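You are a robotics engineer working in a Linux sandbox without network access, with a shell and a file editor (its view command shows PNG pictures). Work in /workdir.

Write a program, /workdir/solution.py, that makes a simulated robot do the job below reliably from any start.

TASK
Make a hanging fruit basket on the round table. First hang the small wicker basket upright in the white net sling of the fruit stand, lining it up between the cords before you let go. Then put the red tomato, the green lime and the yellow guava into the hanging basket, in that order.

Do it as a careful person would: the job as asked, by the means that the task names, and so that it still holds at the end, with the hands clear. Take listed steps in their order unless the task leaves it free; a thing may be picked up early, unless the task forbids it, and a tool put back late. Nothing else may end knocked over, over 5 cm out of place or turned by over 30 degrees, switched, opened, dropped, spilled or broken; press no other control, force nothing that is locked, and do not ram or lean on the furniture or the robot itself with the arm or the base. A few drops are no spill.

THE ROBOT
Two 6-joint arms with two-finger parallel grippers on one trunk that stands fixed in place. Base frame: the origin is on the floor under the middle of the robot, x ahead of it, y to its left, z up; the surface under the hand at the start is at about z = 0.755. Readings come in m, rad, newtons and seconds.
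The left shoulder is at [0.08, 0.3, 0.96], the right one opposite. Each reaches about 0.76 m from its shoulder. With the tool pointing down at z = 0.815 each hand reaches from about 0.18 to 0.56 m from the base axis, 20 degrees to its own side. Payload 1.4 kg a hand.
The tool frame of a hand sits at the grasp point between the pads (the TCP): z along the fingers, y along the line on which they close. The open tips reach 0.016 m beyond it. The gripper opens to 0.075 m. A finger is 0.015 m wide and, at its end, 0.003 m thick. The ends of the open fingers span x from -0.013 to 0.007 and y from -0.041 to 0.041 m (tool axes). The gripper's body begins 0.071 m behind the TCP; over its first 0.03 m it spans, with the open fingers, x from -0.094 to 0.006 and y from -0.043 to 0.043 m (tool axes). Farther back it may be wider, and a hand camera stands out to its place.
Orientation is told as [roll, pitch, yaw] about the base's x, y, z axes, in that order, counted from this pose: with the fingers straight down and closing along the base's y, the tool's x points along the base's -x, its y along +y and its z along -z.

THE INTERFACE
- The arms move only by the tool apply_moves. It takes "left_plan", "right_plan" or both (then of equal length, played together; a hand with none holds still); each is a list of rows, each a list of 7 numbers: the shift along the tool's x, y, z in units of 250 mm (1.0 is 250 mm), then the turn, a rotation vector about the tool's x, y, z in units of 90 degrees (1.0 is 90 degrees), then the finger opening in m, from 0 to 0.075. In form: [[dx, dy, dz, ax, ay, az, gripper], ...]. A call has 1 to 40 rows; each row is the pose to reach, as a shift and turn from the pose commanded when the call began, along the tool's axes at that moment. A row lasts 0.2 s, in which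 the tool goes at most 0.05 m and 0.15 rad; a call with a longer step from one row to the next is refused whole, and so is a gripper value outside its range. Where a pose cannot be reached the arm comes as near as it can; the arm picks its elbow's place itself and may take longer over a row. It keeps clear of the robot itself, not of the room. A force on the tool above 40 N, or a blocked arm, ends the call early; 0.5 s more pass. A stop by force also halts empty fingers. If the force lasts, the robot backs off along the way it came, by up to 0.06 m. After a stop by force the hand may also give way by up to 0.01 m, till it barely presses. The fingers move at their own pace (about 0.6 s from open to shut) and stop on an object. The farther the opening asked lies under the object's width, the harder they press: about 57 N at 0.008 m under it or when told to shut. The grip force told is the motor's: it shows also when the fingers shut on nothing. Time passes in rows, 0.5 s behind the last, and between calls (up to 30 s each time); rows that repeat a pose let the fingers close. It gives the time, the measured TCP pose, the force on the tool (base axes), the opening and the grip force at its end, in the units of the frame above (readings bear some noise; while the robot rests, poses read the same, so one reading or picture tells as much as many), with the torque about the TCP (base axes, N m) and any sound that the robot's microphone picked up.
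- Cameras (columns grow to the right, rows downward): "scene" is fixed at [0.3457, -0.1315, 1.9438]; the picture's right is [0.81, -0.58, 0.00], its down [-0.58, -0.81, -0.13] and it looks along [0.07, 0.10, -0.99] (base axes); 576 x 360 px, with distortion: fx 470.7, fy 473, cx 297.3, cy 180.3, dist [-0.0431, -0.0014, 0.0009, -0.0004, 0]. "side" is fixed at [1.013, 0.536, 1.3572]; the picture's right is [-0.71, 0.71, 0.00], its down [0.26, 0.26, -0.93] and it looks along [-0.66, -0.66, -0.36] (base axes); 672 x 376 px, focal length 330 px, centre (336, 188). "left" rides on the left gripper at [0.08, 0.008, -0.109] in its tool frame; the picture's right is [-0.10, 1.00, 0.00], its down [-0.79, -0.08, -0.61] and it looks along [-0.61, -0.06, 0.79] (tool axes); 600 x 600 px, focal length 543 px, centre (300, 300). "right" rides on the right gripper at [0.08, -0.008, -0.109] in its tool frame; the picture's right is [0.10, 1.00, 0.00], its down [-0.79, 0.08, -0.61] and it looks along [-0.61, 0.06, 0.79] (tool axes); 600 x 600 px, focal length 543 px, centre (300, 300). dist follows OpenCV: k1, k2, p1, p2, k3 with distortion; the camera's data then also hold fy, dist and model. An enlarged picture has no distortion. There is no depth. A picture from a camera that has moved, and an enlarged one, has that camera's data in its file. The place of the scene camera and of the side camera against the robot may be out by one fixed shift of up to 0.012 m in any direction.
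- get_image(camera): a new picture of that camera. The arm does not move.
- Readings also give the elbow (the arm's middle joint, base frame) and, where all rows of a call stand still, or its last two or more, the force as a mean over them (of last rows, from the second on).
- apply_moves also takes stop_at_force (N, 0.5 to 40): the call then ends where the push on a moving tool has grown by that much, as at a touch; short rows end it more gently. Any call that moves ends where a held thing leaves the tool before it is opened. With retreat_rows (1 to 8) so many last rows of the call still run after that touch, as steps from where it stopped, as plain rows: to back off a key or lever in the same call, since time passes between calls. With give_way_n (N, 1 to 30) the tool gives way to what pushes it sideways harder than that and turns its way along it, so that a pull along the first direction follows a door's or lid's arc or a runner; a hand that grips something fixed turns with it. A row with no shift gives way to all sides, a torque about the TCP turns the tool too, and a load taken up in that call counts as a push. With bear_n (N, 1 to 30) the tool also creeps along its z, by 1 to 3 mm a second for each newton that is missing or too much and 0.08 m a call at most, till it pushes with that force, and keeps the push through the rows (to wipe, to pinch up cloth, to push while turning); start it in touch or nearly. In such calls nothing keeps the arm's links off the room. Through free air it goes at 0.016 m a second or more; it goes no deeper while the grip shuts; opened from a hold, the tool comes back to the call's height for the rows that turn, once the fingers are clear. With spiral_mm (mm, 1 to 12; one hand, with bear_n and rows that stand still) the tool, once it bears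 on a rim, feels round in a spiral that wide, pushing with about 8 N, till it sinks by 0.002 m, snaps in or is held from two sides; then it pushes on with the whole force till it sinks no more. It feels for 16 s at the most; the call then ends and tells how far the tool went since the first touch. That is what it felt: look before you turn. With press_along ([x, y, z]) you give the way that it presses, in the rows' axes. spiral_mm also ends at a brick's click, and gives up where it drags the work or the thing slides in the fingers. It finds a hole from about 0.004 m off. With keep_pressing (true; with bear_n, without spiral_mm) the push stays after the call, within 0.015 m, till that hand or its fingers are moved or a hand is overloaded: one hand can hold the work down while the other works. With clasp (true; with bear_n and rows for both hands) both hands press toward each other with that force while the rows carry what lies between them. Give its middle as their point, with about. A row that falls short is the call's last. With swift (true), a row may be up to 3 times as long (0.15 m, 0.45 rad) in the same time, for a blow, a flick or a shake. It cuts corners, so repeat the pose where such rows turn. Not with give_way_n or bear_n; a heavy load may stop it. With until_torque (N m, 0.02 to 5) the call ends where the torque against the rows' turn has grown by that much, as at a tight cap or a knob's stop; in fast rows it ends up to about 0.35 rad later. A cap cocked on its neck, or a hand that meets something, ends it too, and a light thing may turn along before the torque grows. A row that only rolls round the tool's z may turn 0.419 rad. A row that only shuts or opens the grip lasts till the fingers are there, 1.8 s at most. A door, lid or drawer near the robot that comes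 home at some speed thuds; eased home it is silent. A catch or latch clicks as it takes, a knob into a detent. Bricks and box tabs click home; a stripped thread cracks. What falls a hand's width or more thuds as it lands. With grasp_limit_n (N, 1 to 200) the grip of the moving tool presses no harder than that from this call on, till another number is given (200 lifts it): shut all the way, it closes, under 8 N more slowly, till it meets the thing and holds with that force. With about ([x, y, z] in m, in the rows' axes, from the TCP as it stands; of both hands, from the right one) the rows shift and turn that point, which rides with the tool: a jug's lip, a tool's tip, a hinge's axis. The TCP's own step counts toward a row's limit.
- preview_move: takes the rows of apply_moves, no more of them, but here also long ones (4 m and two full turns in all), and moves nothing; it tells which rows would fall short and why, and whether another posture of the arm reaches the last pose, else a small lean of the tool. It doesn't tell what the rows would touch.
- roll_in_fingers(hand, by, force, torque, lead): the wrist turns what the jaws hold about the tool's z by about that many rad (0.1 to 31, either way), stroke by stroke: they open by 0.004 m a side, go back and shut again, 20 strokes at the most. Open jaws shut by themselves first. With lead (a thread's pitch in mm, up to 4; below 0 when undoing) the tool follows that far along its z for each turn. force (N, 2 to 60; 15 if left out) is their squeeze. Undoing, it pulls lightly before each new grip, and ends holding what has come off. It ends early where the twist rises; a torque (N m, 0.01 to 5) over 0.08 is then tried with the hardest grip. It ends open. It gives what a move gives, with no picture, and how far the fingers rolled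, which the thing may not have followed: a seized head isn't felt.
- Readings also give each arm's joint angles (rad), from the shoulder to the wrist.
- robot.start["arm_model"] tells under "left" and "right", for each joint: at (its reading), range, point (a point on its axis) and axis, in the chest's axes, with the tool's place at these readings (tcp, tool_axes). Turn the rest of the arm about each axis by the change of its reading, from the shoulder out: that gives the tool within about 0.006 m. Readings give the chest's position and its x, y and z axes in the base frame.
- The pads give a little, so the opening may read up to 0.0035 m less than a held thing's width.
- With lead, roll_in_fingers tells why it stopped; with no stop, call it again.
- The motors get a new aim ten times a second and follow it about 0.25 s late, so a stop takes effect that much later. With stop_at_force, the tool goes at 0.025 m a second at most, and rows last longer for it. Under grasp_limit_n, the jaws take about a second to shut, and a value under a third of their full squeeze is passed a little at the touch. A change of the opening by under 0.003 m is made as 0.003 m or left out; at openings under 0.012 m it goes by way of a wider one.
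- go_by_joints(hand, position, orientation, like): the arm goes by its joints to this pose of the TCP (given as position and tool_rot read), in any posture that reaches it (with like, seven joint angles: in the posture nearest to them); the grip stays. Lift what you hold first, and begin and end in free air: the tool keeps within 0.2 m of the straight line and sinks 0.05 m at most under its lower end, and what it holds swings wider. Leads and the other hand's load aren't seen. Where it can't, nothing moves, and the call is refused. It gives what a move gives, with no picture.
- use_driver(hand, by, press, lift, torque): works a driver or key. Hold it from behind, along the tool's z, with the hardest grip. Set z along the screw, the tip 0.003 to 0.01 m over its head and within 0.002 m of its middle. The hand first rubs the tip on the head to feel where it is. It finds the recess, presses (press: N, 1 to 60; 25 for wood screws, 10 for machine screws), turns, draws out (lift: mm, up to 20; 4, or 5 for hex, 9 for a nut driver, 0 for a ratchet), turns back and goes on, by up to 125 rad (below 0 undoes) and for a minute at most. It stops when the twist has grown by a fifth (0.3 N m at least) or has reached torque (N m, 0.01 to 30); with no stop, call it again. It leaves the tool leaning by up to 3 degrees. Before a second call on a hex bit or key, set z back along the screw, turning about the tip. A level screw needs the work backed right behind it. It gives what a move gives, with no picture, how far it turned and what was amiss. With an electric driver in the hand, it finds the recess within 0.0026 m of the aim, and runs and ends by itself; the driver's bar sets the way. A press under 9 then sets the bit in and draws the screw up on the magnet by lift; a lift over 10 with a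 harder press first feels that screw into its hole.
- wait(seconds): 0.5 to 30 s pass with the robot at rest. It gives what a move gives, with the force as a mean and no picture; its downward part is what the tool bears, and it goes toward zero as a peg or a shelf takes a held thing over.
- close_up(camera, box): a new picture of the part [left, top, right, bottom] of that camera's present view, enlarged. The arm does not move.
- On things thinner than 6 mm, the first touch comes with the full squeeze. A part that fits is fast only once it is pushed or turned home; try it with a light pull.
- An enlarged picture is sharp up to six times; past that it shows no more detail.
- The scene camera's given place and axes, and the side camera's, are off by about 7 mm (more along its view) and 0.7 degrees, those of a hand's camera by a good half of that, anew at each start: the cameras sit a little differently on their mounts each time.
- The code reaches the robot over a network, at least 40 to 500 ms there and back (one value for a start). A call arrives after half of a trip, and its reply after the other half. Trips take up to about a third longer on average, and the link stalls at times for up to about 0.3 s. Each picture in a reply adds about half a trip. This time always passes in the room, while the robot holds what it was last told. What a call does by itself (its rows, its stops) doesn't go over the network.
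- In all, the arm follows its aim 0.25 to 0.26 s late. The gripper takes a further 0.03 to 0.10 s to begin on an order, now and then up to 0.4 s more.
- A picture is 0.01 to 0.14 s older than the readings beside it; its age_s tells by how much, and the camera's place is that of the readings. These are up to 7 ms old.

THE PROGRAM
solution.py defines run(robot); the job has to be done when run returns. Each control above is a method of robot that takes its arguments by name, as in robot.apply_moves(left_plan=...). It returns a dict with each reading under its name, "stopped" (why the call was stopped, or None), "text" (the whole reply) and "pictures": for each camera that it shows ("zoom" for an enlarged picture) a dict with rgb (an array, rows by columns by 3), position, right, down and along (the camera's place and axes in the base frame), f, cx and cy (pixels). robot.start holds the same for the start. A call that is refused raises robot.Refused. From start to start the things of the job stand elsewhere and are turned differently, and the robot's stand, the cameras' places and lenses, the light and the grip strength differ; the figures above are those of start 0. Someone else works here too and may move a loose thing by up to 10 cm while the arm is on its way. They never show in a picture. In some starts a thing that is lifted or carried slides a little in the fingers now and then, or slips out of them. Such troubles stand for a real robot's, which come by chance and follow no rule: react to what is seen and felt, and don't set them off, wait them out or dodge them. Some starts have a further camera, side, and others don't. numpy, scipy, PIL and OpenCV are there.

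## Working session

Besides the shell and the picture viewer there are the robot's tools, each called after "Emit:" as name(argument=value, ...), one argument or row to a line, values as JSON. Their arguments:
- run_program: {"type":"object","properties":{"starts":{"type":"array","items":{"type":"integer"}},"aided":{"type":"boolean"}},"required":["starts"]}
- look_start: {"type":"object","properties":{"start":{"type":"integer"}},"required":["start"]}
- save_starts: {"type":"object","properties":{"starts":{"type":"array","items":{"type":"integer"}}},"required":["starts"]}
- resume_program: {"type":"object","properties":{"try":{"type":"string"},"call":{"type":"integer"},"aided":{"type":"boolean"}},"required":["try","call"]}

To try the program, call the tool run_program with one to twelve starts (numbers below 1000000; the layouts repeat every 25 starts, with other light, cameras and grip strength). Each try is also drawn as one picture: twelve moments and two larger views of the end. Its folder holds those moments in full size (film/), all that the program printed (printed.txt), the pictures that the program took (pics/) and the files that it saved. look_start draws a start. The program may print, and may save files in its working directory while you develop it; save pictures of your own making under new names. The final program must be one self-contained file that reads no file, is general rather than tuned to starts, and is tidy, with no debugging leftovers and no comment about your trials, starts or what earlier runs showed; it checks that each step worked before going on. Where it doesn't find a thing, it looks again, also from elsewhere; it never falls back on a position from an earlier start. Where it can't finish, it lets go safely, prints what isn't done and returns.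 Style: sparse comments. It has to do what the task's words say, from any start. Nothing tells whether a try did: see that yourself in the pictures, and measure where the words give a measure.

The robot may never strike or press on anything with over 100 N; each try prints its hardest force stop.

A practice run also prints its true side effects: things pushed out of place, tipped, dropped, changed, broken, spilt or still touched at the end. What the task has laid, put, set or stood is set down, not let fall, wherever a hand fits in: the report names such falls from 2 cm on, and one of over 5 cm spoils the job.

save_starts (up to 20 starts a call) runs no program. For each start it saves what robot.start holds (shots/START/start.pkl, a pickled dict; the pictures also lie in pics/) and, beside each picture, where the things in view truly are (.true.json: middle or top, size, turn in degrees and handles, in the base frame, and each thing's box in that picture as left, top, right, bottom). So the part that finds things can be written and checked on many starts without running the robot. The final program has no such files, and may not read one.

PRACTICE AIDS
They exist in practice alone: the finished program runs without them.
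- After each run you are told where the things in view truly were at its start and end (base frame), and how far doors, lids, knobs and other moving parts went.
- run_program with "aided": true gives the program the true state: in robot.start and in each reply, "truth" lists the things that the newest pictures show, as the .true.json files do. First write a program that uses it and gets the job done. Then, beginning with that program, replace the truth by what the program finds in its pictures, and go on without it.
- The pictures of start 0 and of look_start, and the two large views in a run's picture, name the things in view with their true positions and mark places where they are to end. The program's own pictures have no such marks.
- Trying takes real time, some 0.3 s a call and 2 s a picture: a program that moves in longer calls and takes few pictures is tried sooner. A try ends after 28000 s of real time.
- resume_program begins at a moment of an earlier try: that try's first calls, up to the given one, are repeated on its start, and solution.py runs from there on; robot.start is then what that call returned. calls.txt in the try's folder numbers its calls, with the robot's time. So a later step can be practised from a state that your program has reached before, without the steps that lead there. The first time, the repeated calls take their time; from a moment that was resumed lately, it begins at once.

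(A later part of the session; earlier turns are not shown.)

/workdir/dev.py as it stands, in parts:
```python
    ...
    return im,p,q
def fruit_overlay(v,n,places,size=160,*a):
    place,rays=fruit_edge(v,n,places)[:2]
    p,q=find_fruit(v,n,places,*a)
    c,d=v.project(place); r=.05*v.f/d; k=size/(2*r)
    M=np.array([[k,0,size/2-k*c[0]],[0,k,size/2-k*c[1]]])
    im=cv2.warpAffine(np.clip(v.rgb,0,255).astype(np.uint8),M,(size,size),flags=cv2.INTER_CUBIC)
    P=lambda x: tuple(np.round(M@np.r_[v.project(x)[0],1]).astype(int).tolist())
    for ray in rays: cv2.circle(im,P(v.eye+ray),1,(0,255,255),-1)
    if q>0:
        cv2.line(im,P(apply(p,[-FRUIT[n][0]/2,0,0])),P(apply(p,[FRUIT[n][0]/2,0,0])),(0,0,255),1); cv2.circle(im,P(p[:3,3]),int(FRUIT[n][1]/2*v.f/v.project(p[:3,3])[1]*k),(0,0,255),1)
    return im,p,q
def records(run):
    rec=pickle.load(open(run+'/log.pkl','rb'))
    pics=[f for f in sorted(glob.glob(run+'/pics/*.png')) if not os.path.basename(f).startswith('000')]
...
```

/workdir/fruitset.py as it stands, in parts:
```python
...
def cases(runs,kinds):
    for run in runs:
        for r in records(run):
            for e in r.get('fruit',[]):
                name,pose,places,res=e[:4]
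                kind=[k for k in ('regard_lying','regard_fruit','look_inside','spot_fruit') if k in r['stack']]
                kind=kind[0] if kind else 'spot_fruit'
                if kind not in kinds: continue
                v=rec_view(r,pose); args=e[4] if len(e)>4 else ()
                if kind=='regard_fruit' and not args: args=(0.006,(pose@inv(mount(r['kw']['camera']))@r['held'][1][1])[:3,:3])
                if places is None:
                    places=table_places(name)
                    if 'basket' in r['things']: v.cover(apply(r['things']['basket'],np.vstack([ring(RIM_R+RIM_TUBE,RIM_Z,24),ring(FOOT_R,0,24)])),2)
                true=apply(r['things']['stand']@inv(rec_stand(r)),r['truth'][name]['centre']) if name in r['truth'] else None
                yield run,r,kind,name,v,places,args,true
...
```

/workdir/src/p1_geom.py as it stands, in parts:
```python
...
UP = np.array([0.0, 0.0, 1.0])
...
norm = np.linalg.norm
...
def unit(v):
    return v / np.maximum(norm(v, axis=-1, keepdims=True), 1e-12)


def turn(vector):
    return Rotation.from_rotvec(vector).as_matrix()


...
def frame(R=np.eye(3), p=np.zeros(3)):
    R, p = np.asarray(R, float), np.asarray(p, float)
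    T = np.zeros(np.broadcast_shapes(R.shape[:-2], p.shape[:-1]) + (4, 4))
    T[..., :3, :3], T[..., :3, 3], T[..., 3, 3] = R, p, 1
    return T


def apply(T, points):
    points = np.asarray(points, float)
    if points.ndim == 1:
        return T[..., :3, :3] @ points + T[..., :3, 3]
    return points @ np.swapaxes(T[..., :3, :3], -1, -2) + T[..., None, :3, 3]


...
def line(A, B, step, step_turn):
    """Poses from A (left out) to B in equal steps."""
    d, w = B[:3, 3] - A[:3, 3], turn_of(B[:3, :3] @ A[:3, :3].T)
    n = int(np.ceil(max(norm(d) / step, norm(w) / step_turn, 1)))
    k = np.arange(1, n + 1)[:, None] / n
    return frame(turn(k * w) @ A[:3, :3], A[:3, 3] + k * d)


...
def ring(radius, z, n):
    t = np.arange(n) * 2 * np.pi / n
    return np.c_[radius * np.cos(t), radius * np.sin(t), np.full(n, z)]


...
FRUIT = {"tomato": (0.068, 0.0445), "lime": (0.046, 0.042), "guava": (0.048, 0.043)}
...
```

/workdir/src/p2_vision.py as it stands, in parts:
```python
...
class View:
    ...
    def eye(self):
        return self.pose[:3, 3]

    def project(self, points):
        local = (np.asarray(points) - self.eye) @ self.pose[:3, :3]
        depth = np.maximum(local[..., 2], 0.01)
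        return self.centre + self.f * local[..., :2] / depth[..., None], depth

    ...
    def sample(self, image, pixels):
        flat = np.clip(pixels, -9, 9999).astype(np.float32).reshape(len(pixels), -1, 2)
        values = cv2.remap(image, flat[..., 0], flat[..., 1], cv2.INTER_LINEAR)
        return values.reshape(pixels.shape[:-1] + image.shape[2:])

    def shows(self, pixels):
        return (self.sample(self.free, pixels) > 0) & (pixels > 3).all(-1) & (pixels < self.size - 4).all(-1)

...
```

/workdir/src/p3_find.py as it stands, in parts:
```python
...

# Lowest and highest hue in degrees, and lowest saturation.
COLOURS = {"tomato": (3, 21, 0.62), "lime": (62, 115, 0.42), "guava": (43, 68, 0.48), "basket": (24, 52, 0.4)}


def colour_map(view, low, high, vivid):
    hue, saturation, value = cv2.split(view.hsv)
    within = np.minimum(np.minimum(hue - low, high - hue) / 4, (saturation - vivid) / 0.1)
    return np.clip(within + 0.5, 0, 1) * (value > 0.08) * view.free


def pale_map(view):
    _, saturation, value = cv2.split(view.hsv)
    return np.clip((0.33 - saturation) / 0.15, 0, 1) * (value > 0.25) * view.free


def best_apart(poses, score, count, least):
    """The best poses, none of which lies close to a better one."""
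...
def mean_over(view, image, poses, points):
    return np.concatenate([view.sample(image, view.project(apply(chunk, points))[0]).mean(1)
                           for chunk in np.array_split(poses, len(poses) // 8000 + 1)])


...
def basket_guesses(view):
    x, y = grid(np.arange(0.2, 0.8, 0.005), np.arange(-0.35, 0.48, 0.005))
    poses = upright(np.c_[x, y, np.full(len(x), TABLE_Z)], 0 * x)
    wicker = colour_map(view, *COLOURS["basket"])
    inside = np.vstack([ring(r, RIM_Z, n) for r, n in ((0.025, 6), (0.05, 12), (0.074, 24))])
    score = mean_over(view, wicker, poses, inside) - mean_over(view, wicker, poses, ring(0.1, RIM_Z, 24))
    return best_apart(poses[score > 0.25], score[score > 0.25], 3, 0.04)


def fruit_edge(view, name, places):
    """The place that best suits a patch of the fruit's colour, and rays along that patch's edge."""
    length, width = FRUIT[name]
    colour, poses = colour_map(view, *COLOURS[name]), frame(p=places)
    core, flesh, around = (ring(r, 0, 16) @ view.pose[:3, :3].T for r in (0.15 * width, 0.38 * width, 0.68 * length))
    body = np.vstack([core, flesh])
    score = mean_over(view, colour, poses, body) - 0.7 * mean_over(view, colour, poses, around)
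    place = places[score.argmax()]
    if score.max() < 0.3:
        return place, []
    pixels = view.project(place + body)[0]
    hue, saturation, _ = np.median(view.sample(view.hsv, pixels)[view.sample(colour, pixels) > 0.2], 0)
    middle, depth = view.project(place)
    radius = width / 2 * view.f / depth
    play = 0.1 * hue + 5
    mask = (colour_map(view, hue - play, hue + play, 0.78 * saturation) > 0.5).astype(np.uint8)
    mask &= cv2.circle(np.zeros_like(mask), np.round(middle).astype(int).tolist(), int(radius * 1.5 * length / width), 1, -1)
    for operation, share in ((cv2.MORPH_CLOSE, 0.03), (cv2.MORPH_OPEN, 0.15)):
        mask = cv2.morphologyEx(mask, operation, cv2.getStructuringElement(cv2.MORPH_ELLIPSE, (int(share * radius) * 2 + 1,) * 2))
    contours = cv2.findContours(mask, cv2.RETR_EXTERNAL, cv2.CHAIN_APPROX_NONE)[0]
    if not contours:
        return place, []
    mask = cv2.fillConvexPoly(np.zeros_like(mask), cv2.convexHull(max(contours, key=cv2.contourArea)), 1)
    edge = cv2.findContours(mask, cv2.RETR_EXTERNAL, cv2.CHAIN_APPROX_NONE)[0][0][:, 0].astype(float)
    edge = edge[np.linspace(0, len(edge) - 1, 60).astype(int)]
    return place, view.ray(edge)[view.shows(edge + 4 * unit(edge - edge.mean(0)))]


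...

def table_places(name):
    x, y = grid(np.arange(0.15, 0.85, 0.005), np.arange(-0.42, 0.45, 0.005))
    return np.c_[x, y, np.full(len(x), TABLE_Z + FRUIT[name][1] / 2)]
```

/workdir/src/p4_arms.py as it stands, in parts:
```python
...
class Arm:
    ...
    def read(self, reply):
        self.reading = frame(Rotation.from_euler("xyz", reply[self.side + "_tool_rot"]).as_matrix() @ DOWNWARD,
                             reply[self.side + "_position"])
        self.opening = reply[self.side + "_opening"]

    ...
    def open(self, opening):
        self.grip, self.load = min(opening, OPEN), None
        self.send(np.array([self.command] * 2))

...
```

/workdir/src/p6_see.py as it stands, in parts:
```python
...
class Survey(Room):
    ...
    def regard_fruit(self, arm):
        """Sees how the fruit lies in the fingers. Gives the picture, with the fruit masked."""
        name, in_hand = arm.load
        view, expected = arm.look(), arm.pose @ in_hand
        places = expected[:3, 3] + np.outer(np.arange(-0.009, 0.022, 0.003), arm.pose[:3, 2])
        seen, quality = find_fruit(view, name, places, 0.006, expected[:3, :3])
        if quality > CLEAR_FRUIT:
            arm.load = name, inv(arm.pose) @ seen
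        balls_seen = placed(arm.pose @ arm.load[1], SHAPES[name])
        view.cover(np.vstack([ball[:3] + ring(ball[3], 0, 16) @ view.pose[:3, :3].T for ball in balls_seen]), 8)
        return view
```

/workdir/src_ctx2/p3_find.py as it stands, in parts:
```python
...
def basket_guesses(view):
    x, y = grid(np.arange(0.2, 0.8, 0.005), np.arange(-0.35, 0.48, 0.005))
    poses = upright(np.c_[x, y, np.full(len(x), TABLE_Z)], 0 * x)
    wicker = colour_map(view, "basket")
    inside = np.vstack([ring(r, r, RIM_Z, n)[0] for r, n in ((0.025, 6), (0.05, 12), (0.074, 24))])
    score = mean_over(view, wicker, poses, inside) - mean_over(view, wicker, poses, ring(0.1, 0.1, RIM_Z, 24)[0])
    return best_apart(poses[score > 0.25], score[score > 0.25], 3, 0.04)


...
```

View /tmp/m.png

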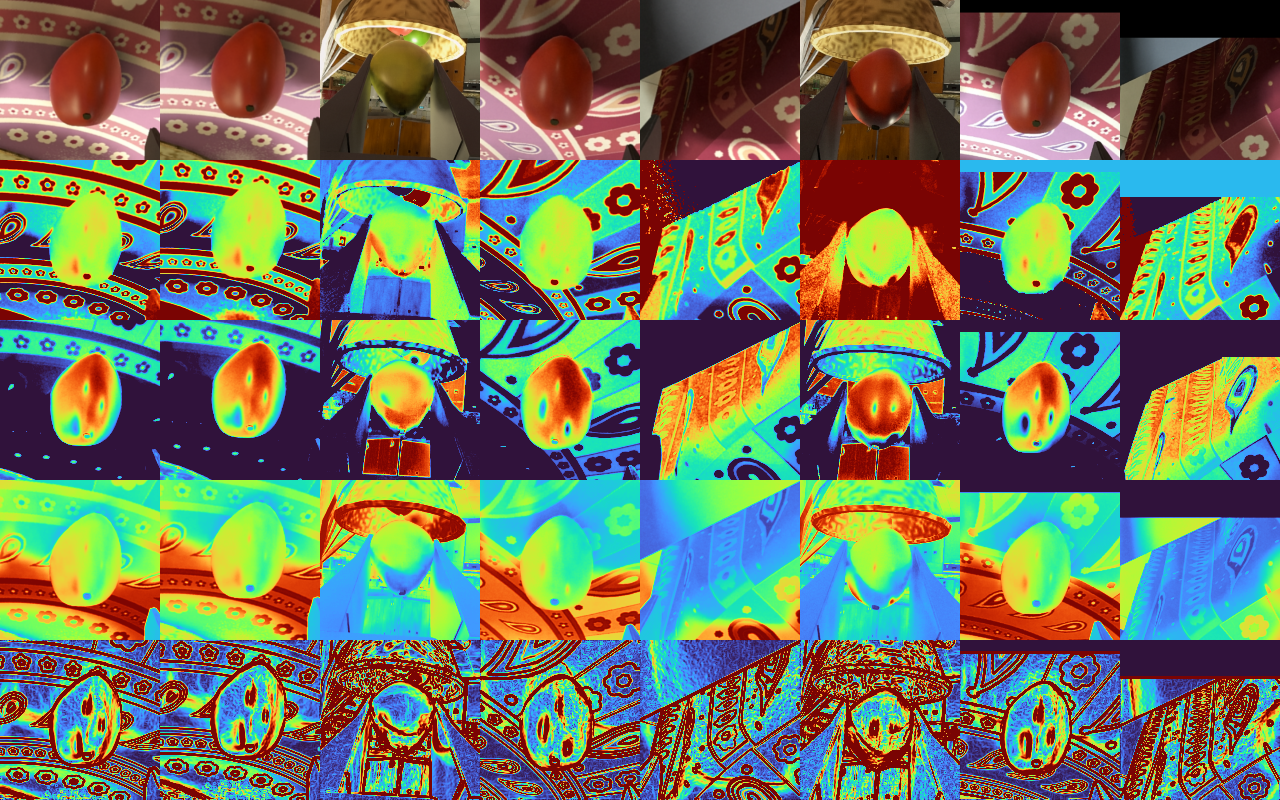

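```bash
cd /workdir && python - <<'EOF'
p='src/p3_find.py'
s=open(p).read()
i=s.index('# Lowest and highest hue'); j=s.index('def pale_map')
s=s[:i]+'''# Lowest and highest hue in degrees, and lowest saturation.
COLOURS = {"tomato": (3, 21, 0.6), "lime": (62, 115, 0.42), "guava": (42, 68, 0.5), "basket": (24, 52, 0.4)}


def colour_map(view, name, bright=0.1):
    hue, saturation, value = cv2.split(view.hsv)
    low, high, vivid = COLOURS[name]
    within = np.min([(hue - low) / 4, (high - hue) / 4, (saturation - vivid) / 0.1, 2 * (value / bright - 1)], 0)
    return np.clip(within + 0.5, 0, 1) * view.free


'''+s[j:]
s=s.replace('colour_map(view, *COLOURS["basket"])','colour_map(view, "basket")')
i=s.index('def fruit_edge'); j=s.index('def table_places')
s=s[:i]+'''def closed_path(gain, stiffness):
    """For each row a column, along the smooth closed path that gains most."""
    rows, columns = gain.shape
    bend = stiffness * np.subtract.outer(np.arange(columns), np.arange(columns)) ** 2
    total, came_from = np.zeros(columns), []
    for row in np.tile(gain, (3, 1)):
        came_from.append((total - bend).argmax(1))
        total = (total - bend).max(1) + row
    path = [total.argmax()]
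    for step in came_from[:0:-1]:
        path.append(step[path[-1]])
    return np.array(path[::-1][rows:2 * rows])


def fruit_edge(view, name, place):
    """Rays along the edge of the smooth patch round the place, and how clear each is."""
    length, width = FRUIT[name]
    middle, depth = view.project(place)
    radii = np.exp(np.arange(-1.3, np.log(1.45 * length / width), 0.02))
    spokes = ring(width / 2 * view.f / depth, 0, 64)[:, None, :2]
    pixels = middle + spokes * radii[:, None]
    outer, inner = (np.log(view.sample(view.rgb, pixels + sign * 0.035 * spokes + sign * 0.7 * unit(spokes)) + 15) for sign in (1, -1))
    step = outer - inner
    contrast = norm(step - 0.6 * step.mean(2, keepdims=True), axis=2)
    shown = view.shows(pixels + 0.06 * spokes)
    edge = shown * contrast ** 2 / (contrast ** 2 + 0.16 ** 2)
    flesh = shown * (view.sample(colour_map(view, name), pixels) - 0.35)
    crossed = np.cumsum(edge ** 2 * (radii > 0.55) * radii, 1) * 0.1
    gain = edge + np.minimum(contrast, 0.6) * shown + np.cumsum(flesh * radii, 1) * 0.08 - crossed
    path = closed_path(gain, 0.03)
    at = np.arange(64), path
    within = shown & (np.arange(len(radii)) < path[:, None] - 6)
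    smooth = np.clip(2.4 - 4 * (edge * within).sum() / max(within.sum(), 1), 0, 1)
    return view.ray(pixels[at][shown[at]]), smooth * np.clip(2.5 * edge[at][shown[at]], 0, 1)


def fit_fruit(view, name, place, sure, axes):
    length, width = FRUIT[name]
    rays, clear = fruit_edge(view, name, place)
    if len(rays) < 16:
        return frame(axes, place), 0.0
    slack = 0.0013 + 0.5 * norm(place - view.eye) / view.f

    def misses(state):
        yaw, taper, size = state[3:]
        axis = axes @ [np.cos(yaw), np.sin(yaw), 0]
        squeeze = np.eye(3) - (1 - width / length) * np.outer(axis, axis)
        ways, middle = unit(rays @ squeeze), squeeze @ (state[:3] - view.eye)
        nearest = ways * (ways @ middle)[:, None] - middle
        along = unit(nearest) @ axis
        return (norm(nearest, axis=1) - width / 2 * (size + taper * along * (1 - along ** 2))) / slack

    def errors(state):
        miss = misses(state)
        return np.r_[0.7 * np.sign(miss) * np.sqrt(np.log1p(miss ** 2)), (state[:3] - place) / sure,
                     state[4] / (length / width - 0.9), (state[5] - 1) / 0.025]

    state = min((least_squares(errors, [*place, yaw, 0, 1], x_scale=[0.01, 0.01, 0.01, 1, 1, 0.3], max_nfev=40)
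                 for yaw in (0, 1, 2)), key=lambda result: result.cost).x
    pose = frame(axes @ turn(state[3] * UP), state[:3])
    ways = unit(view.project(view.eye + rays)[0] - view.project(state[:3])[0])
    fitting = clear * (np.abs(misses(state)) < 1.5)
    all_round = 1 - norm(fitting @ ways) / max(fitting.sum(), 1)
    return pose, fitting.sum() / max(len(rays), 32) * min(1, 1.4 * all_round)


def find_fruit(view, name, places, sure=(0.05, 0.05, 0.004), axes=np.eye(3)):
    """Pose of the fruit (x along its length) near one of the places, and the share of its edge that fits."""
    length, width = FRUIT[name]
    colour, poses = colour_map(view, name, 0.28), frame(p=places)
    core, flesh, around = (ring(r, 0, 16) @ view.pose[:3, :3].T for r in (0.15 * width, 0.38 * width, 0.68 * length))
    score = mean_over(view, colour, poses, np.vstack([core, flesh])) - 0.6 * mean_over(view, colour, poses, around)
    found = [(frame(axes, places[0]), 0.0)]
    for seed in best_apart(poses[score > 0.25], score[score > 0.25], 3, 0.03):
        pose, quality = fit_fruit(view, name, seed[:3, 3], sure, axes)
        found.append(fit_fruit(view, name, places[norm(places - pose[:3, 3], axis=1).argmin()], sure, axes))
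        if found[-1][1] > 0.8:
            break
    return max(found, key=lambda result: result[1])


'''+s[j:]
open(p,'w').write(s)
s=open('dev.py').read()
s+='''
def fruit_overlay(v,n,places,size=160,*a):
    p,q=find_fruit(v,n,places,*a)
    place=places[norm(places-p[:3,3],axis=1).argmin()]; rays,clear=fruit_edge(v,n,place)
    c,d=v.project(place); r=.05*v.f/d; k=size/(2*r)
    M=np.array([[k,0,size/2-k*c[0]],[0,k,size/2-k*c[1]]])
    im=cv2.warpAffine(np.clip(v.rgb,0,255).astype(np.uint8),M,(size,size),flags=cv2.INTER_CUBIC)
    P=lambda x: tuple(np.round(M@np.r_[v.project(x)[0],1]).astype(int).tolist())
    for ray,cl in zip(rays,clear): cv2.circle(im,P(v.eye+ray),1,(0,255,255) if cl>.6 else (255,255,255),-1)
    if q>0:
        cv2.line(im,P(apply(p,[-FRUIT[n][0]/2,0,0])),P(apply(p,[FRUIT[n][0]/2,0,0])),(0,0,255),1)
    return im,p,q
'''
open('dev.py','w').write(s)
EOF
python fruitset.py regard_lying,regard_fruit '015*' all
```

```text
tomato 26 q min/5%/med [0.69 0.71 1.  ] err [ 4.2 13.3 -3.9] [8.  4.5 2.2] false 38 [0.7  0.71 0.76 0.85]
lime 8 q min/5%/med [0.9  0.91 1.  ] err [-5.3 14.2  0.5] [4.8 4.6 2. ] false 0 []
guava 4 q min/5%/med [0.85 0.86 0.88] err [-5.2 11.2 -1. ] [1.8 2.2 2. ] false 0 []
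76 shown
```

View /tmp/m.png

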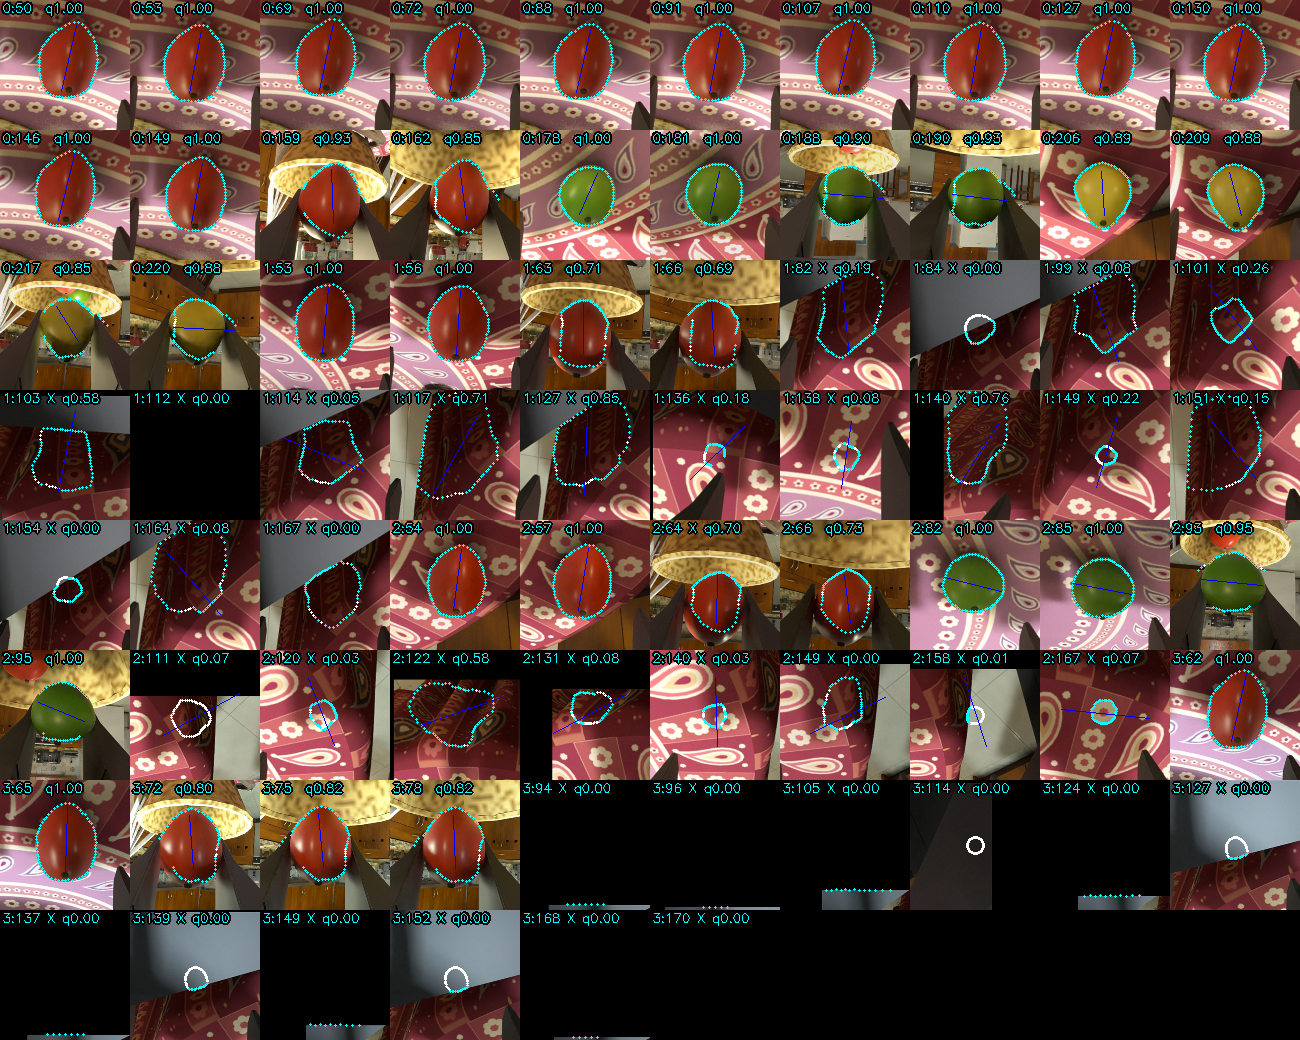

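```bash
cd /workdir && python - <<'EOF'
p='src/p3_find.py'
s=open(p).read()
s=s.replace('''    gain = edge + np.minimum(contrast, 0.6) * shown + np.cumsum(flesh * radii, 1) * 0.08 - crossed
''','''    gain = np.where(shown, edge + np.minimum(contrast, 0.6), 1.1) + np.cumsum(flesh * radii, 1) * 0.08 - crossed
''')
s=s.replace('''    return view.ray(pixels[at][shown[at]]), smooth''','''    global FEAT; FEAT=[(edge * within).sum() / max(within.sum(), 1), (view.sample(colour_map(view, name, 0.28), pixels)*within).sum()/max(within.sum(),1), np.median(view.sample(view.hsv, pixels)[within][:,2]) if within.any() else 0]
    return view.ray(pixels[at][shown[at]]), smooth''')
s=s.replace('''    pose = frame(axes @ turn(state[3] * UP), state[:3])
''','''    pose = frame(axes @ turn(state[3] * UP), state[:3])
    global FEAT2; FEAT2=state[5]
''')
open(p,'w').write(s)
EOF
cat > /tmp/t4.py <<'EOF'
__name__='x'
exec(open('fruitset.py').read())
from collections import defaultdict
R=defaultdict(list)
for run,r,kind,name,v,places,args,true in cases(sorted(glob.glob('runs/015*')),'regard_lying,regard_fruit,look_inside,spot_fruit'):
    p,q=find_fruit(v,name,places,*args)
    if q<.3 and (true is None or norm(p[:3,3]-true)>.03): 
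        if true is not None and np.min(norm(places-true,axis=1))<.015: print('missed',run[-7:],r['n'],kind,name)
        continue
    fit_fruit(v,name,places[norm(places-p[:3,3],axis=1).argmin()],*(args or ((.05,.05,.004),np.eye(3))))
    R[kind,name,bool(norm(p[:3,3]-true)<.03)].append([q,*FEAT,FEAT2])
np.set_printoptions(precision=2)
for k in sorted(R): a=np.array(R[k]); print(k,len(a),'min',a.min(0),'med',np.median(a,0),'max',a.max(0))
EOF
python /tmp/t4.py
```

```text
('look_inside', 'guava', True) 1 min [1.   0.24 0.92 0.79 0.99] med [1.   0.24 0.92 0.79 0.99] max [1.   0.24 0.92 0.79 0.99]
('look_inside', 'lime', True) 9 min [1.   0.3  0.96 0.7  0.98] med [1.   0.33 0.99 0.71 1.01] max [1.   0.34 1.   0.77 1.02]
('look_inside', 'tomato', True) 25 min [1.   0.25 0.86 0.68 0.97] med [1.   0.26 0.96 0.69 0.99] max [1.   0.32 0.99 0.99 1.  ]
('regard_fruit', 'guava', True) 2 min [0.97 0.12 0.82 0.47 0.99] med [0.99 0.14 0.88 0.51 0.99] max [1.   0.16 0.94 0.55 0.99]
('regard_fruit', 'lime', True) 4 min [1.   0.16 0.72 0.32 1.  ] med [1.   0.17 0.79 0.34 1.  ] max [1.   0.21 0.81 0.36 1.01]
('regard_fruit', 'tomato', True) 9 min [0.43 0.19 0.91 0.42 0.96] med [1.   0.21 0.97 0.51 0.99] max [1.   0.26 1.   0.61 1.  ]
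('regard_lying', 'guava', True) 2 min [0.88 0.11 0.99 0.6  0.99] med [0.88 0.11 0.99 0.64 0.99] max [0.89 0.11 1.   0.69 0.99]
('regard_lying', 'lime', True) 4 min [1.   0.13 0.71 0.31 1.  ] med [1.   0.14 0.97 0.39 1.  ] max [1.   0.17 0.99 0.49 1.01]
('regard_lying', 'tomato', False) 5 min [0.41 0.33 0.02 0.16 0.96] med [0.71 0.35 0.05 0.17 1.03] max [0.76 0.37 0.29 0.25 1.06]
('regard_lying', 'tomato', True) 18 min [1.   0.21 0.85 0.42 0.98] med [1.   0.23 0.96 0.51 0.99] max [1.   0.27 0.99 0.55 1.01]
('spot_fruit', 'guava', False) 1 min [0.51 0.21 0.75 0.43 0.99] med [0.51 0.21 0.75 0.43 0.99] max [0.51 0.21 0.75 0.43 0.99]
('spot_fruit', 'guava', True) 37 min [1.   0.13 0.99 0.63 0.94] med [1.   0.24 1.   0.74 0.96] max [1.   0.26 1.   0.83 0.96]
('spot_fruit', 'lime', True) 29 min [0.65 0.25 0.97 0.6  0.95] med [0.91 0.37 0.99 0.65 0.95] max [1.   0.44 1.   0.72 0.96]
('spot_fruit', 'tomato', False) 8 min [0.5  0.05 0.47 0.53 1.01] med [0.71 0.13 0.53 0.54 1.02] max [0.72 0.14 0.57 0.55 1.02]
('spot_fruit', 'tomato', True) 11 min [0.84 0.36 0.98 0.66 0.94] med [0.89 0.38 1.   0.85 0.94] max [1.   0.4  1.   0.85 0.95]
```

```bash
cd /workdir && python - <<'EOF'
p='src/p3_find.py'
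s=open(p).read()
i=s.index('    within = shown & (np.arange(len(radii))'); j=s.index('def fit_fruit')
s=s[:i]+'''    within = shown & (np.arange(len(radii)) < path[:, None] - 6)
    coloured = (view.sample(colour_map(view, name, BRIGHT), pixels) * within).sum() / max(within.sum(), 1)
    return view.ray(pixels[at][shown[at]]), np.clip(4 * coloured - 1.6, 0, 1) * np.clip(2.5 * edge[at][shown[at]], 0, 1)


'''+s[j:]
s=s.replace("    global FEAT2; FEAT2=state[5]\n","")
s=s.replace("colour_map(view, name, 0.28), frame","colour_map(view, name, BRIGHT), frame")
s=s.replace('''"basket": (24, 52, 0.4)}
''','''"basket": (24, 52, 0.4)}
BRIGHT = 0.25
''')
open(p,'w').write(s)
EOF
sed -i 's/args=(0.006,/args=(0.003,/' fruitset.py; sed -i 's/find_fruit(view, name, places, 0.006, expected/find_fruit(view, name, places, 0.003, expected/' src/p6_see.py
python fruitset.py regard_lying,regard_fruit,look_inside,spot_fruit '015*' 0.95
```

```text
tomato 65 q min/5%/med [0.5 0.9 1. ] err [ 0.5  6.5 -2.2] [5.2 6.5 2.5] false 64 [0.39 0.46 0.49 0.55]
lime 46 q min/5%/med [1. 1. 1.] err [-0.7  4.1 -1.2] [3.5 5.7 1.3] false 9 [0. 0. 0. 0.]
guava 42 q min/5%/med [0.88 0.98 1.  ] err [-1.8  2.2 -1.4] [3.3 4.7 0.8] false 1 [0.51]
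14 shown
```

View /tmp/m.png

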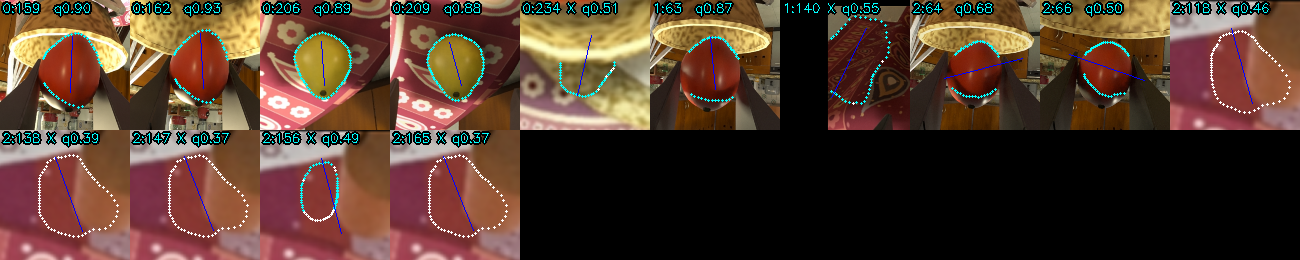

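```bash
cd /workdir && for s in 0 2 3; do echo == $s; grep "measured\|RELEASE\|close\|STOP" runs/015_start$s/log.txt | cut -c1-150 | awk '/RELEASE tomato/{c++} c<1||/RELEASE/' | grep -v "opening 0.0 " | head -24; done; grep -h "fit " runs/015_start*/log.txt | awk '{print $4,$5,$NF,$7}' | python3 -c "
import sys,collections,numpy as np
R=collections.defaultdict(list)
for l in sys.stdin:
    a=l.split(); R[tuple(a[:3])].append(float(a[3]))
for k in sorted(R): print(k,len(R[k]),np.percentile(R[k],[0,10,50,100]).round(2))"
```

```text
== 0
[15 22s] close left opening 0.0051 tcp [ 302.3 -264.2   40.9] head -15 pitch 46
[23 34s] measured basket [126.3   4.7 321.6] tilt 1.8 | true [124.9   3.5 318. ] tilt 1 yaw -29.0
[28 38s] measured basket [113.5   0.3 292.2] tilt 0.7 | true [111.5  -1.4 288. ] tilt 1 yaw -28.0
[33 43s] measured basket [113.2  -0.1 270.5] tilt 1.2 | true [111.5  -1.4 268. ] tilt 1 yaw -29.0
[37 46s] measured basket [114.3  -0.5 267.3] tilt 1.1 | true [111.5  -1.4 264. ] tilt 1 yaw -29.0
[38 46s] RELEASE basket [114.3  -0.5 267.3] tilt 1.1 | true [111.5  -1.4 264. ] tilt 1 yaw -29.0
[46 57s] measured basket [115.   -0.4 265.1] tilt 1.5 | true [113.6  -0.7 262. ] tilt 1 yaw -28.0
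[58 78s] close right opening 0.0702 tcp [222.  133.8  16.2] head 22 pitch 19
[65 84s] measured basket [115.2  -0.4 265. ] tilt 1.6 | true [113.6  -0.7 262. ] tilt 1 yaw -28.0
[77 105s] close right opening 0.0699 tcp [224.2 133.9  16.2] head 23 pitch 19
[84 112s] measured basket [114.8   1.2 264.7] tilt 1.4 | true [113.6  -0.7 262. ] tilt 1 yaw -28.0
[96 133s] close right opening 0.0723 tcp [223.  132.1  16.4] head 22 pitch 19
[103 140s] measured basket [114.8   1.3 264.6] tilt 1.3 | true [113.6  -0.7 262. ] tilt 1 yaw -28.0
[115 161s] close right opening 0.0606 tcp [222.8 132.6  16.5] head 22 pitch 19
[123 172s] measured basket [114.8   1.2 264.7] tilt 1.2 | true [113.6  -0.7 262. ] tilt 1 yaw -28.0
[135 193s] close right opening 0.0651 tcp [222.1 128.3  16.6] head 23 pitch 19
[142 200s] measured basket [115.1   1.1 265.1] tilt 1.6 | true [113.6  -0.7 262. ] tilt 1 yaw -28.0
[156 225s] close right opening 0.0432 tcp [221.9 129.2  17.2] head 23 pitch 20
[159 232s] measured basket [117.7  -1.1 265.8] tilt 1.9 | true [113.6  -0.7 262. ] tilt 1 yaw -28.0
[167 242s] RELEASE tomato [124.1  14.3 267.9] yaw -6 | true [126.3  19.1 275. ] tilt 21 yaw -3.0
[195 285s] RELEASE lime [130.1 -35.7 277. ] yaw 50 | true [117.9 -31.8 273. ] tilt 30 yaw 46.0
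[225 326s] RELEASE guava [ 91.7 -23.7 298. ] yaw 39 | true [ 85.3 -29.  298. ] tilt 31 yaw -155.0
== 2
[16 21s] close left opening 0.0085 tcp [ 334.7 -261.3   40.3] head -15 pitch 52
[24 33s] measured basket [113.8  -5.2 324.6] tilt 5.8 | true [110.1  -4.2 321. ] tilt 6 yaw -101.0
[28 36s] measured basket [112.1   1.  293. ] tilt 0.9 | true [109.4   2.1 290. ] tilt 1 yaw -101.0
[33 40s] measured basket [111.8   2.4 271.6] tilt 0.6 | true [108.7   2.8 268. ] tilt 1 yaw -101.0
[38 44s] measured basket [113.4   0.4 278.9] tilt 0.1 | true [110.1   1.4 276. ] tilt 0 yaw -101.0
[42 47s] measured basket [114.    2.2 267.2] tilt 0.4 | true [111.5   1.4 265. ] tilt 0 yaw -101.0
[43 47s] RELEASE basket [114.    2.2 267.2] tilt 0.4 | true [111.5   1.4 265. ] tilt 0 yaw -101.0
[50 56s] measured basket [116.2   0.2 265.3] tilt 1.7 | true [113.6   0.7 262. ] tilt 1 yaw -101.0
[61 73s] close right opening 0.0446 tcp [352.1 139.6  19.5] head 105 pitch 20
[64 79s] measured basket [118.7   1.2 266.1] tilt 1.3 | true [113.6   0.7 262. ] tilt 1 yaw -101.0
[71 89s] RELEASE tomato [115.7  -5.6 268.9] yaw -169 | true [103.7  -9.2 272. ] tilt 29 yaw 10.0
[100 130s] RELEASE lime [141.1  20.7 266.7] yaw 133 | true [128.5  33.9 266. ] tilt 24 yaw -63.0
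== 3
[15 19s] close left opening 0.0051 tcp [ 363.5 -257.    45.7] head -7 pitch 45
[23 30s] measured basket [126.1   6.  315.4] tilt 1.4 | true [122.8   5.7 312. ] tilt 2 yaw -28.0
[28 34s] measured basket [111.1   5.5 292.5] tilt 0.9 | true [107.3   4.2 289. ] tilt 1 yaw -28.0
[32 36s] measured basket [113.    0.8 295.5] tilt 1.0 | true [109.4  -0.7 292. ] tilt 1 yaw -28.0
[37 40s] measured basket [112.7  -2.2 272.1] tilt 0.9 | true [108.7  -2.8 268. ] tilt 1 yaw -28.0
[42 43s] measured basket [114.3  -1.4 277.1] tilt 0.2 | true [110.8  -2.1 273. ] tilt 1 yaw -28.0
[46 46s] measured basket [111.5  -2.2 269.6] tilt 0.3 | true [108.7  -1.4 267. ] tilt 1 yaw -28.0
[50 49s] measured basket [111.7  -0.6 269.3] tilt 0.4 | true [108.   -0.7 266. ] tilt 1 yaw -28.0
[51 49s] RELEASE basket [111.7  -0.6 269.3] tilt 0.4 | true [108.   -0.7 266. ] tilt 1 yaw -28.0
[58 58s] measured basket [114.2  -3.2 259.4] tilt 3.6 | true [112.2  -0.7 262. ] tilt 4 yaw -29.0
[69 73s] close right opening 0.0442 tcp [240.9 171.9  15.9] head 23 pitch 20
[72 78s] measured basket [113.5  -4.3 261.5] tilt 4.7 | true [112.2  -0.7 262. ] tilt 4 yaw -29.0
[83 90s] RELEASE tomato [104.4  -2.7 263.9] yaw 26 | true [112.2  16.3 274. ] tilt 30 yaw 21.0
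('baske', '1', 'left') 8 [0.29 0.3  0.33 0.37]
('baske', '1', 'right') 7 [0.31 0.33 0.35 0.41]
('baske', '1', 'scene') 4 [0.32 0.34 0.38 0.41]
('baske', '3', 'right') 55 [0.3  0.3  0.33 0.36]
('stand', '1', 'left') 4 [0.37 0.38 0.4  0.41]
('stand', '1', 'right') 45 [0.18 0.23 0.28 0.35]
('stand', '1', 'scene') 8 [0.3  0.33 0.38 0.4 ]
('stand', '1', 'side') 4 [0.3  0.32 0.35 0.37]
('stand', '3', 'right') 55 [0.25 0.26 0.27 0.31]
```

```bash
cd /workdir && for s in 0 2 3; do echo == $s; grep -B9 -A1 "RELEASE [tlg]" runs/015_start$s/log.txt | grep -v "fruit scene\|fit baske\|--" | cut -c1-135; done
```

```text
== 0
[146 208s]  fruit right q 0.93 tomato [225.4 141.6  14. ] yaw 20 | true [211.9 145.7  19. ] tilt 0 yaw 18.0
[149 210s]  fruit right q 0.93 tomato [221.7 131.1   7.3] yaw 17 | true [211.9 145.7  19. ] tilt 0 yaw 18.0
[156 225s] close right opening 0.0432 tcp [221.9 129.2  17.2] head 23 pitch 20
[159 232s]  fruit right q 0.60 tomato [219.4  95.6 359.9] yaw 7 | true [221.1 113.8 362. ] tilt 23 yaw -3.0
[159 232s]  fit stand 1 q 0.23 d [8.1 9.7 9.6] [ 0.9 -1.2  0.9] right
[159 232s]  bias right [-12.    9.2  -5.8] [-0.3  3.3  1.2]
[159 232s] measured basket [117.7  -1.1 265.8] tilt 1.9 | true [113.6  -0.7 262. ] tilt 1 yaw -28.0
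[162 237s]  fruit right q 0.58 tomato [126.8  10.8 338.8] yaw 3 | true [127.8  19.1 349. ] tilt 21 yaw -3.0
[167 242s] RELEASE tomato [124.1  14.3 267.9] yaw -6 | true [126.3  19.1 275. ] tilt 21 yaw -3.0
[168 244s] open right opening 0.0552 tcp [126.   14.4 278.7] head -0 pitch 40
[178 258s]  fruit right q 1.00 lime [321.4 -64.6  16.1] yaw 82 | true [306.7 -59.4  18. ] tilt 0 yaw 79.0
[181 260s]  fruit right q 1.00 lime [325.5 -64.1  15.8] yaw 81 | true [306.7 -59.4  18. ] tilt 0 yaw 79.0
[185 267s] close right opening 0.0408 tcp [325.1 -65.9  19.4] head 90 pitch 20
[188 276s]  fruit right q 0.55 lime [ 77.2 148.2 361.1] yaw 170 | true [ 71.2 153.4 362. ] tilt 30 yaw 46.0
[188 276s]  fit stand 1 q 0.18 d [ 1.7 -0.8 -0.7] [ 0.1  0.1 -0.4] right
[188 276s]  bias right [-12.3  11.4  -1.5] [-0.1  2.3  1.8]
[188 276s] measured basket [119.8   3.5 262.8] tilt 1.0 | true [113.6  -0.7 262. ] tilt 2 yaw -28.0
[190 280s]  fruit right q 0.55 lime [130.2 -36.5 353.4] yaw 178 | true [118.6 -31.1 349. ] tilt 30 yaw 46.0
[195 285s] RELEASE lime [130.1 -35.7 277. ] yaw 50 | true [117.9 -31.8 273. ] tilt 30 yaw 46.0
[196 287s] open right opening 0.0528 tcp [128.6 -35.4 279.8] head 60 pitch 50
[206 299s]  fruit right q 0.88 guava [349.7 142.4  18.2] yaw 115 | true [337.1 146.4  18. ] tilt 0 yaw -75.0
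[209 301s]  fruit right q 0.88 guava [350.4 143.   18.7] yaw 119 | true [337.1 146.4  18. ] tilt 0 yaw -75.0
[214 310s] close right opening 0.0426 tcp [350.7 142.5  22.4] head 98 pitch 20
[217 316s]  fruit right q 0.40 guava [196.2 143.8 358.9] yaw -127 | true [187.2 135.1 356. ] tilt 29 yaw -154.0
[217 316s]  fit stand 1 q 0.23 d [3.5 7.3 9.9] [ 1.5 -0.9  0.1] right
[217 316s]  bias right [-11.    9.5  -7.1] [-0.9  3.2  1.8]
[217 316s] measured basket [118.1  -0.7 265.6] tilt 2.0 | true [113.6  -0.7 262. ] tilt 2 yaw -28.0
[220 321s]  fruit right q 0.60 guava [ 89.4 -27.4 367.6] yaw 40 | true [ 83.9 -29.  371. ] tilt 31 yaw -156.0
[225 326s] RELEASE guava [ 91.7 -23.7 298. ] yaw 39 | true [ 85.3 -29.  298. ] tilt 31 yaw -155.0
[226 327s] open right opening 0.0546 tcp [ 92.8 -22.4 300.5] head 15 pitch 50
== 2
[54 63s]  fruit right q 1.00 tomato [354.7 135.4  16.5] yaw 103 | true [338.5 133.6  19. ] tilt 0 yaw 102.0
[57 66s]  fruit right q 1.00 tomato [353.  138.3  16.2] yaw -78 | true [338.5 133.6  19. ] tilt 0 yaw 102.0
[61 73s] close right opening 0.0446 tcp [352.1 139.6  19.5] head 105 pitch 20
[64 79s]  fruit right q 0.48 tomato [190.8 127.4 360.3] yaw -39 | true [178.7 135.1 360. ] tilt 28 yaw 11.0
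[64 79s]  fit stand 1 q 0.24 d [ 3.1  3.  10. ] [ 0.6 -1.1  0.1] right
[64 79s]  bias right [-13.   -6.4  -9.4] [-1.4  3.5  0.2]
[64 79s] measured basket [118.7   1.2 266.1] tilt 1.3 | true [113.6   0.7 262. ] tilt 1 yaw -101.0
[66 84s]  fruit right q 0.52 tomato [119.8 -13.1 341.8] yaw -32 | true [105.1  -7.8 347. ] tilt 29 yaw 11.0
[71 89s] RELEASE tomato [115.7  -5.6 268.9] yaw -169 | true [103.7  -9.2 272. ] tilt 29 yaw 10.0
[72 90s] open right opening 0.0564 tcp [117.5  -5.  272.9] head 15 pitch 51
[82 103s]  fruit right q 1.00 lime [291.2 -62.5  16.1] yaw 104 | true [276.3 -51.6  18. ] tilt 0 yaw -89.0
[85 106s]  fruit right q 1.00 lime [294.1 -65.1  17.4] yaw 110 | true [276.3 -51.6  18. ] tilt 0 yaw -89.0
[90 114s] close right opening 0.0408 tcp [292.8 -64.6  19.7] head 23 pitch 30
[93 121s]  fruit right q 0.53 lime [110.8 135.9 390.5] yaw 123 | true [102.3 152.  391. ] tilt 24 yaw -64.0
[93 121s]  fit stand 1 q 0.22 d [-0.1  4.5  1.6] [-0.4 -0.4  0.5] right
[93 121s]  bias right [-11.   -6.6  -6.1] [-1.1  2.9 -0.4]
[93 121s] measured basket [115.7  -2.3 264.5] tilt 1.5 | true [113.6   0.7 262. ] tilt 1 yaw -101.0
[95 125s]  fruit right q 0.52 lime [142.   24.  335.8] yaw -66 | true [132.7  36.8 333. ] tilt 23 yaw -64.0
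[100 130s] RELEASE lime [141.1  20.7 266.7] yaw 133 | true [128.5  33.9 266. ] tilt 24 yaw -63.0
[101 131s] open right opening 0.0524 tcp [138.8  20.5 268.7] head 45 pitch 41
== 3
[65 66s]  fruit right q 0.95 tomato [239.9 173.7   9.9] yaw 20 | true [232.4 184.6  19. ] tilt 0 yaw 25.0
[69 73s] close right opening 0.0442 tcp [240.9 171.9  15.9] head 23 pitch 20
[72 78s]  fruit right q 0.60 tomato [187.6 129.5 351.2] yaw -152 | true [189.3 147.1 358. ] tilt 28 yaw 17.0
[72 78s]  fit stand 1 q 0.22 d [1.7 2.  5.1] [ 1.1 -0.4 -0.4] right
[72 78s]  bias right [-10.9   8.   -1.8] [-3.7  0.4  1.8]
[72 78s] measured basket [113.5  -4.3 261.5] tilt 4.7 | true [112.2  -0.7 262. ] tilt 4 yaw -29.0
[75 83s]  fruit right q 0.62 tomato [111.6   0.3 333. ] yaw -153 | true [117.9  14.8 344. ] tilt 30 yaw 16.0
[78 85s]  fruit right q 0.63 tomato [106.2  -3.2 338.6] yaw 26 | true [113.6  14.8 351. ] tilt 30 yaw 16.0
[83 90s] RELEASE tomato [104.4  -2.7 263.9] yaw 26 | true [112.2  16.3 274. ] tilt 30 yaw 21.0
[84 91s] open right opening 0.0559 tcp [112.1   3.1 275.9] head 15 pitch 51
```

```bash
cd /workdir
cat src/e7.py; python - <<'EOF'
import pickle
c=pickle.load(open('/workdir/runs/014_start0/cal.pkl','rb'))
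print(type(c),len(c)); x=c[0]; print([type(a) for a in x] if not isinstance(x,dict) else x.keys())
r=pickle.load(open('/workdir/runs/015_start1/log.pkl','rb'))
print(r[60]['truth']['stand'])
EOF
ls runs/014_start0/pics | head -8; cat shots/0/pics/000_right.true.json | head -c 900
```

```text
import pickle
def run(robot):
    job=Job(robot); T={t['name']:t for t in robot.start['truth']}
    u=np.array([-1,1,0])/2**.5
    job.things['stand']=upright(np.array(T['macrame banana stand']['centre'])-.062*u-[0,0,.18],rad(135))
    job.things['basket']=upright(np.array(T['bread basket']['centre'])-[0,0,.034],rad(T['bread basket']['yaw']))
    for a,b in (('tomato','plum tomato'),('lime','lime'),('guava','guava')): job.things[a]=upright(T[b]['centre'],rad(T[b]['yaw']))
    rng=np.random.default_rng(1); out=[]
    for arm in job.arms[::-1]:
        done=0
        for k in range(400):
            kind=['stand','low','basket'][done%3]
            tgt={'stand':apply(job.seat,[-.01,0,0]),'low':apply(job.things['stand'],[.03,0,.07]),'basket':apply(job.things['basket'],BASKET_MIDDLE)}[kind]
            nat=np.arctan2(tgt[1]-.3*SIDES[arm.side],tgt[0]-.06)
            P=arm.aimed_at(tgt,aim(nat+rng.uniform(-1,1,20),rad(rng.uniform(10,60,20)),rng.uniform(-.2,.2,20)),rng.uniform(.24,.4,20),.27)
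            c=job.clearance(arm,P,OPEN,table=-.03)
            if c.max()<.025: continue
            try: job.travel(arm,P[np.flatnonzero(c>=.025)[0]])
            except Setback as e: print(e); continue
            r=robot.get_image(camera=arm.side)
            out.append((arm.side,kind,r['pictures'][arm.side],arm.reading,arm.command,arm.mount,{t['name']:t for t in r['truth']}))
            done+=1
            if done==15: break
        job.park(arm)
    pickle.dump((out,job.things),open('cal.pkl','wb'))
<class 'tuple'> 2
[<class 'tuple'>, <class 'tuple'>, <class 'tuple'>, <class 'tuple'>, <class 'tuple'>, <class 'tuple'>, <class 'tuple'>, <class 'tuple'>, <class 'tuple'>, <class 'tuple'>, <class 'tuple'>, <class 'tuple'>, <class 'tuple'>, <class 'tuple'>, <class 'tuple'>, <class 'tuple'>, <class 'tuple'>, <class 'tuple'>, <class 'tuple'>, <class 'tuple'>, <class 'tuple'>, <class 'tuple'>, <class 'tuple'>, <class 'tuple'>, <class 'tuple'>, <class 'tuple'>, <class 'tuple'>, <class 'tuple'>, <class 'tuple'>, <class 'tuple'>]
{'name': 'macrame banana stand', 'centre': [0.578, -0.083, 0.939], 'size': [0.294, 0.17, 0.36], 'yaw': 135.0, 'tilt': 0, 'foot_top_z': [0.759, 1.119]}
000_left.json
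000_left.png
000_right.json
000_right.png
000_scene.json
000_scene.png
000_side.json
000_side.png
{"time_s": 0.0, "things": [{"name": "bread basket", "centre": [0.53, 0.17, 0.789], "size": [0.176, 0.167, 0.067], "yaw": -48.0, "tilt": 0, "foot_top_z": [0.755, 0.822]}, {"name": "macrame banana stand", "centre": [0.543, -0.119, 0.939], "size": [0.294, 0.17, 0.36], "yaw": 135.0, "tilt": 0, "foot_top_z": [0.759, 1.119], "box": [338, 338, 600, 552]}, {"name": "plum tomato", "centre": [0.334, -0.116, 0.778], "size": [0.072, 0.048, 0.046], "yaw": 18.0, "tilt": 0, "foot_top_z": [0.755, 0.801]}, {"name": "lime", "centre": [0.412, 0.096, 0.777], "size": [0.048, 0.045, 0.044], "yaw": 79.0, "tilt": 0, "foot_top_z": [0.755, 0.799]}, {"name": "guava", "centre": [0.245, -0.028, 0.777], "size": [0.052, 0.046, 0.045], "yaw": -75.0, "tilt": 0, "foot_top_z": [0.755, 0.8]}, {"name": "straw mat", "centre": [0.61, -0.128, 0.757], "size": [0.31, 0.31, 0.004], "yaw": 135.0, "tilt": 0, "foot_top_z": [0.755, 0
```

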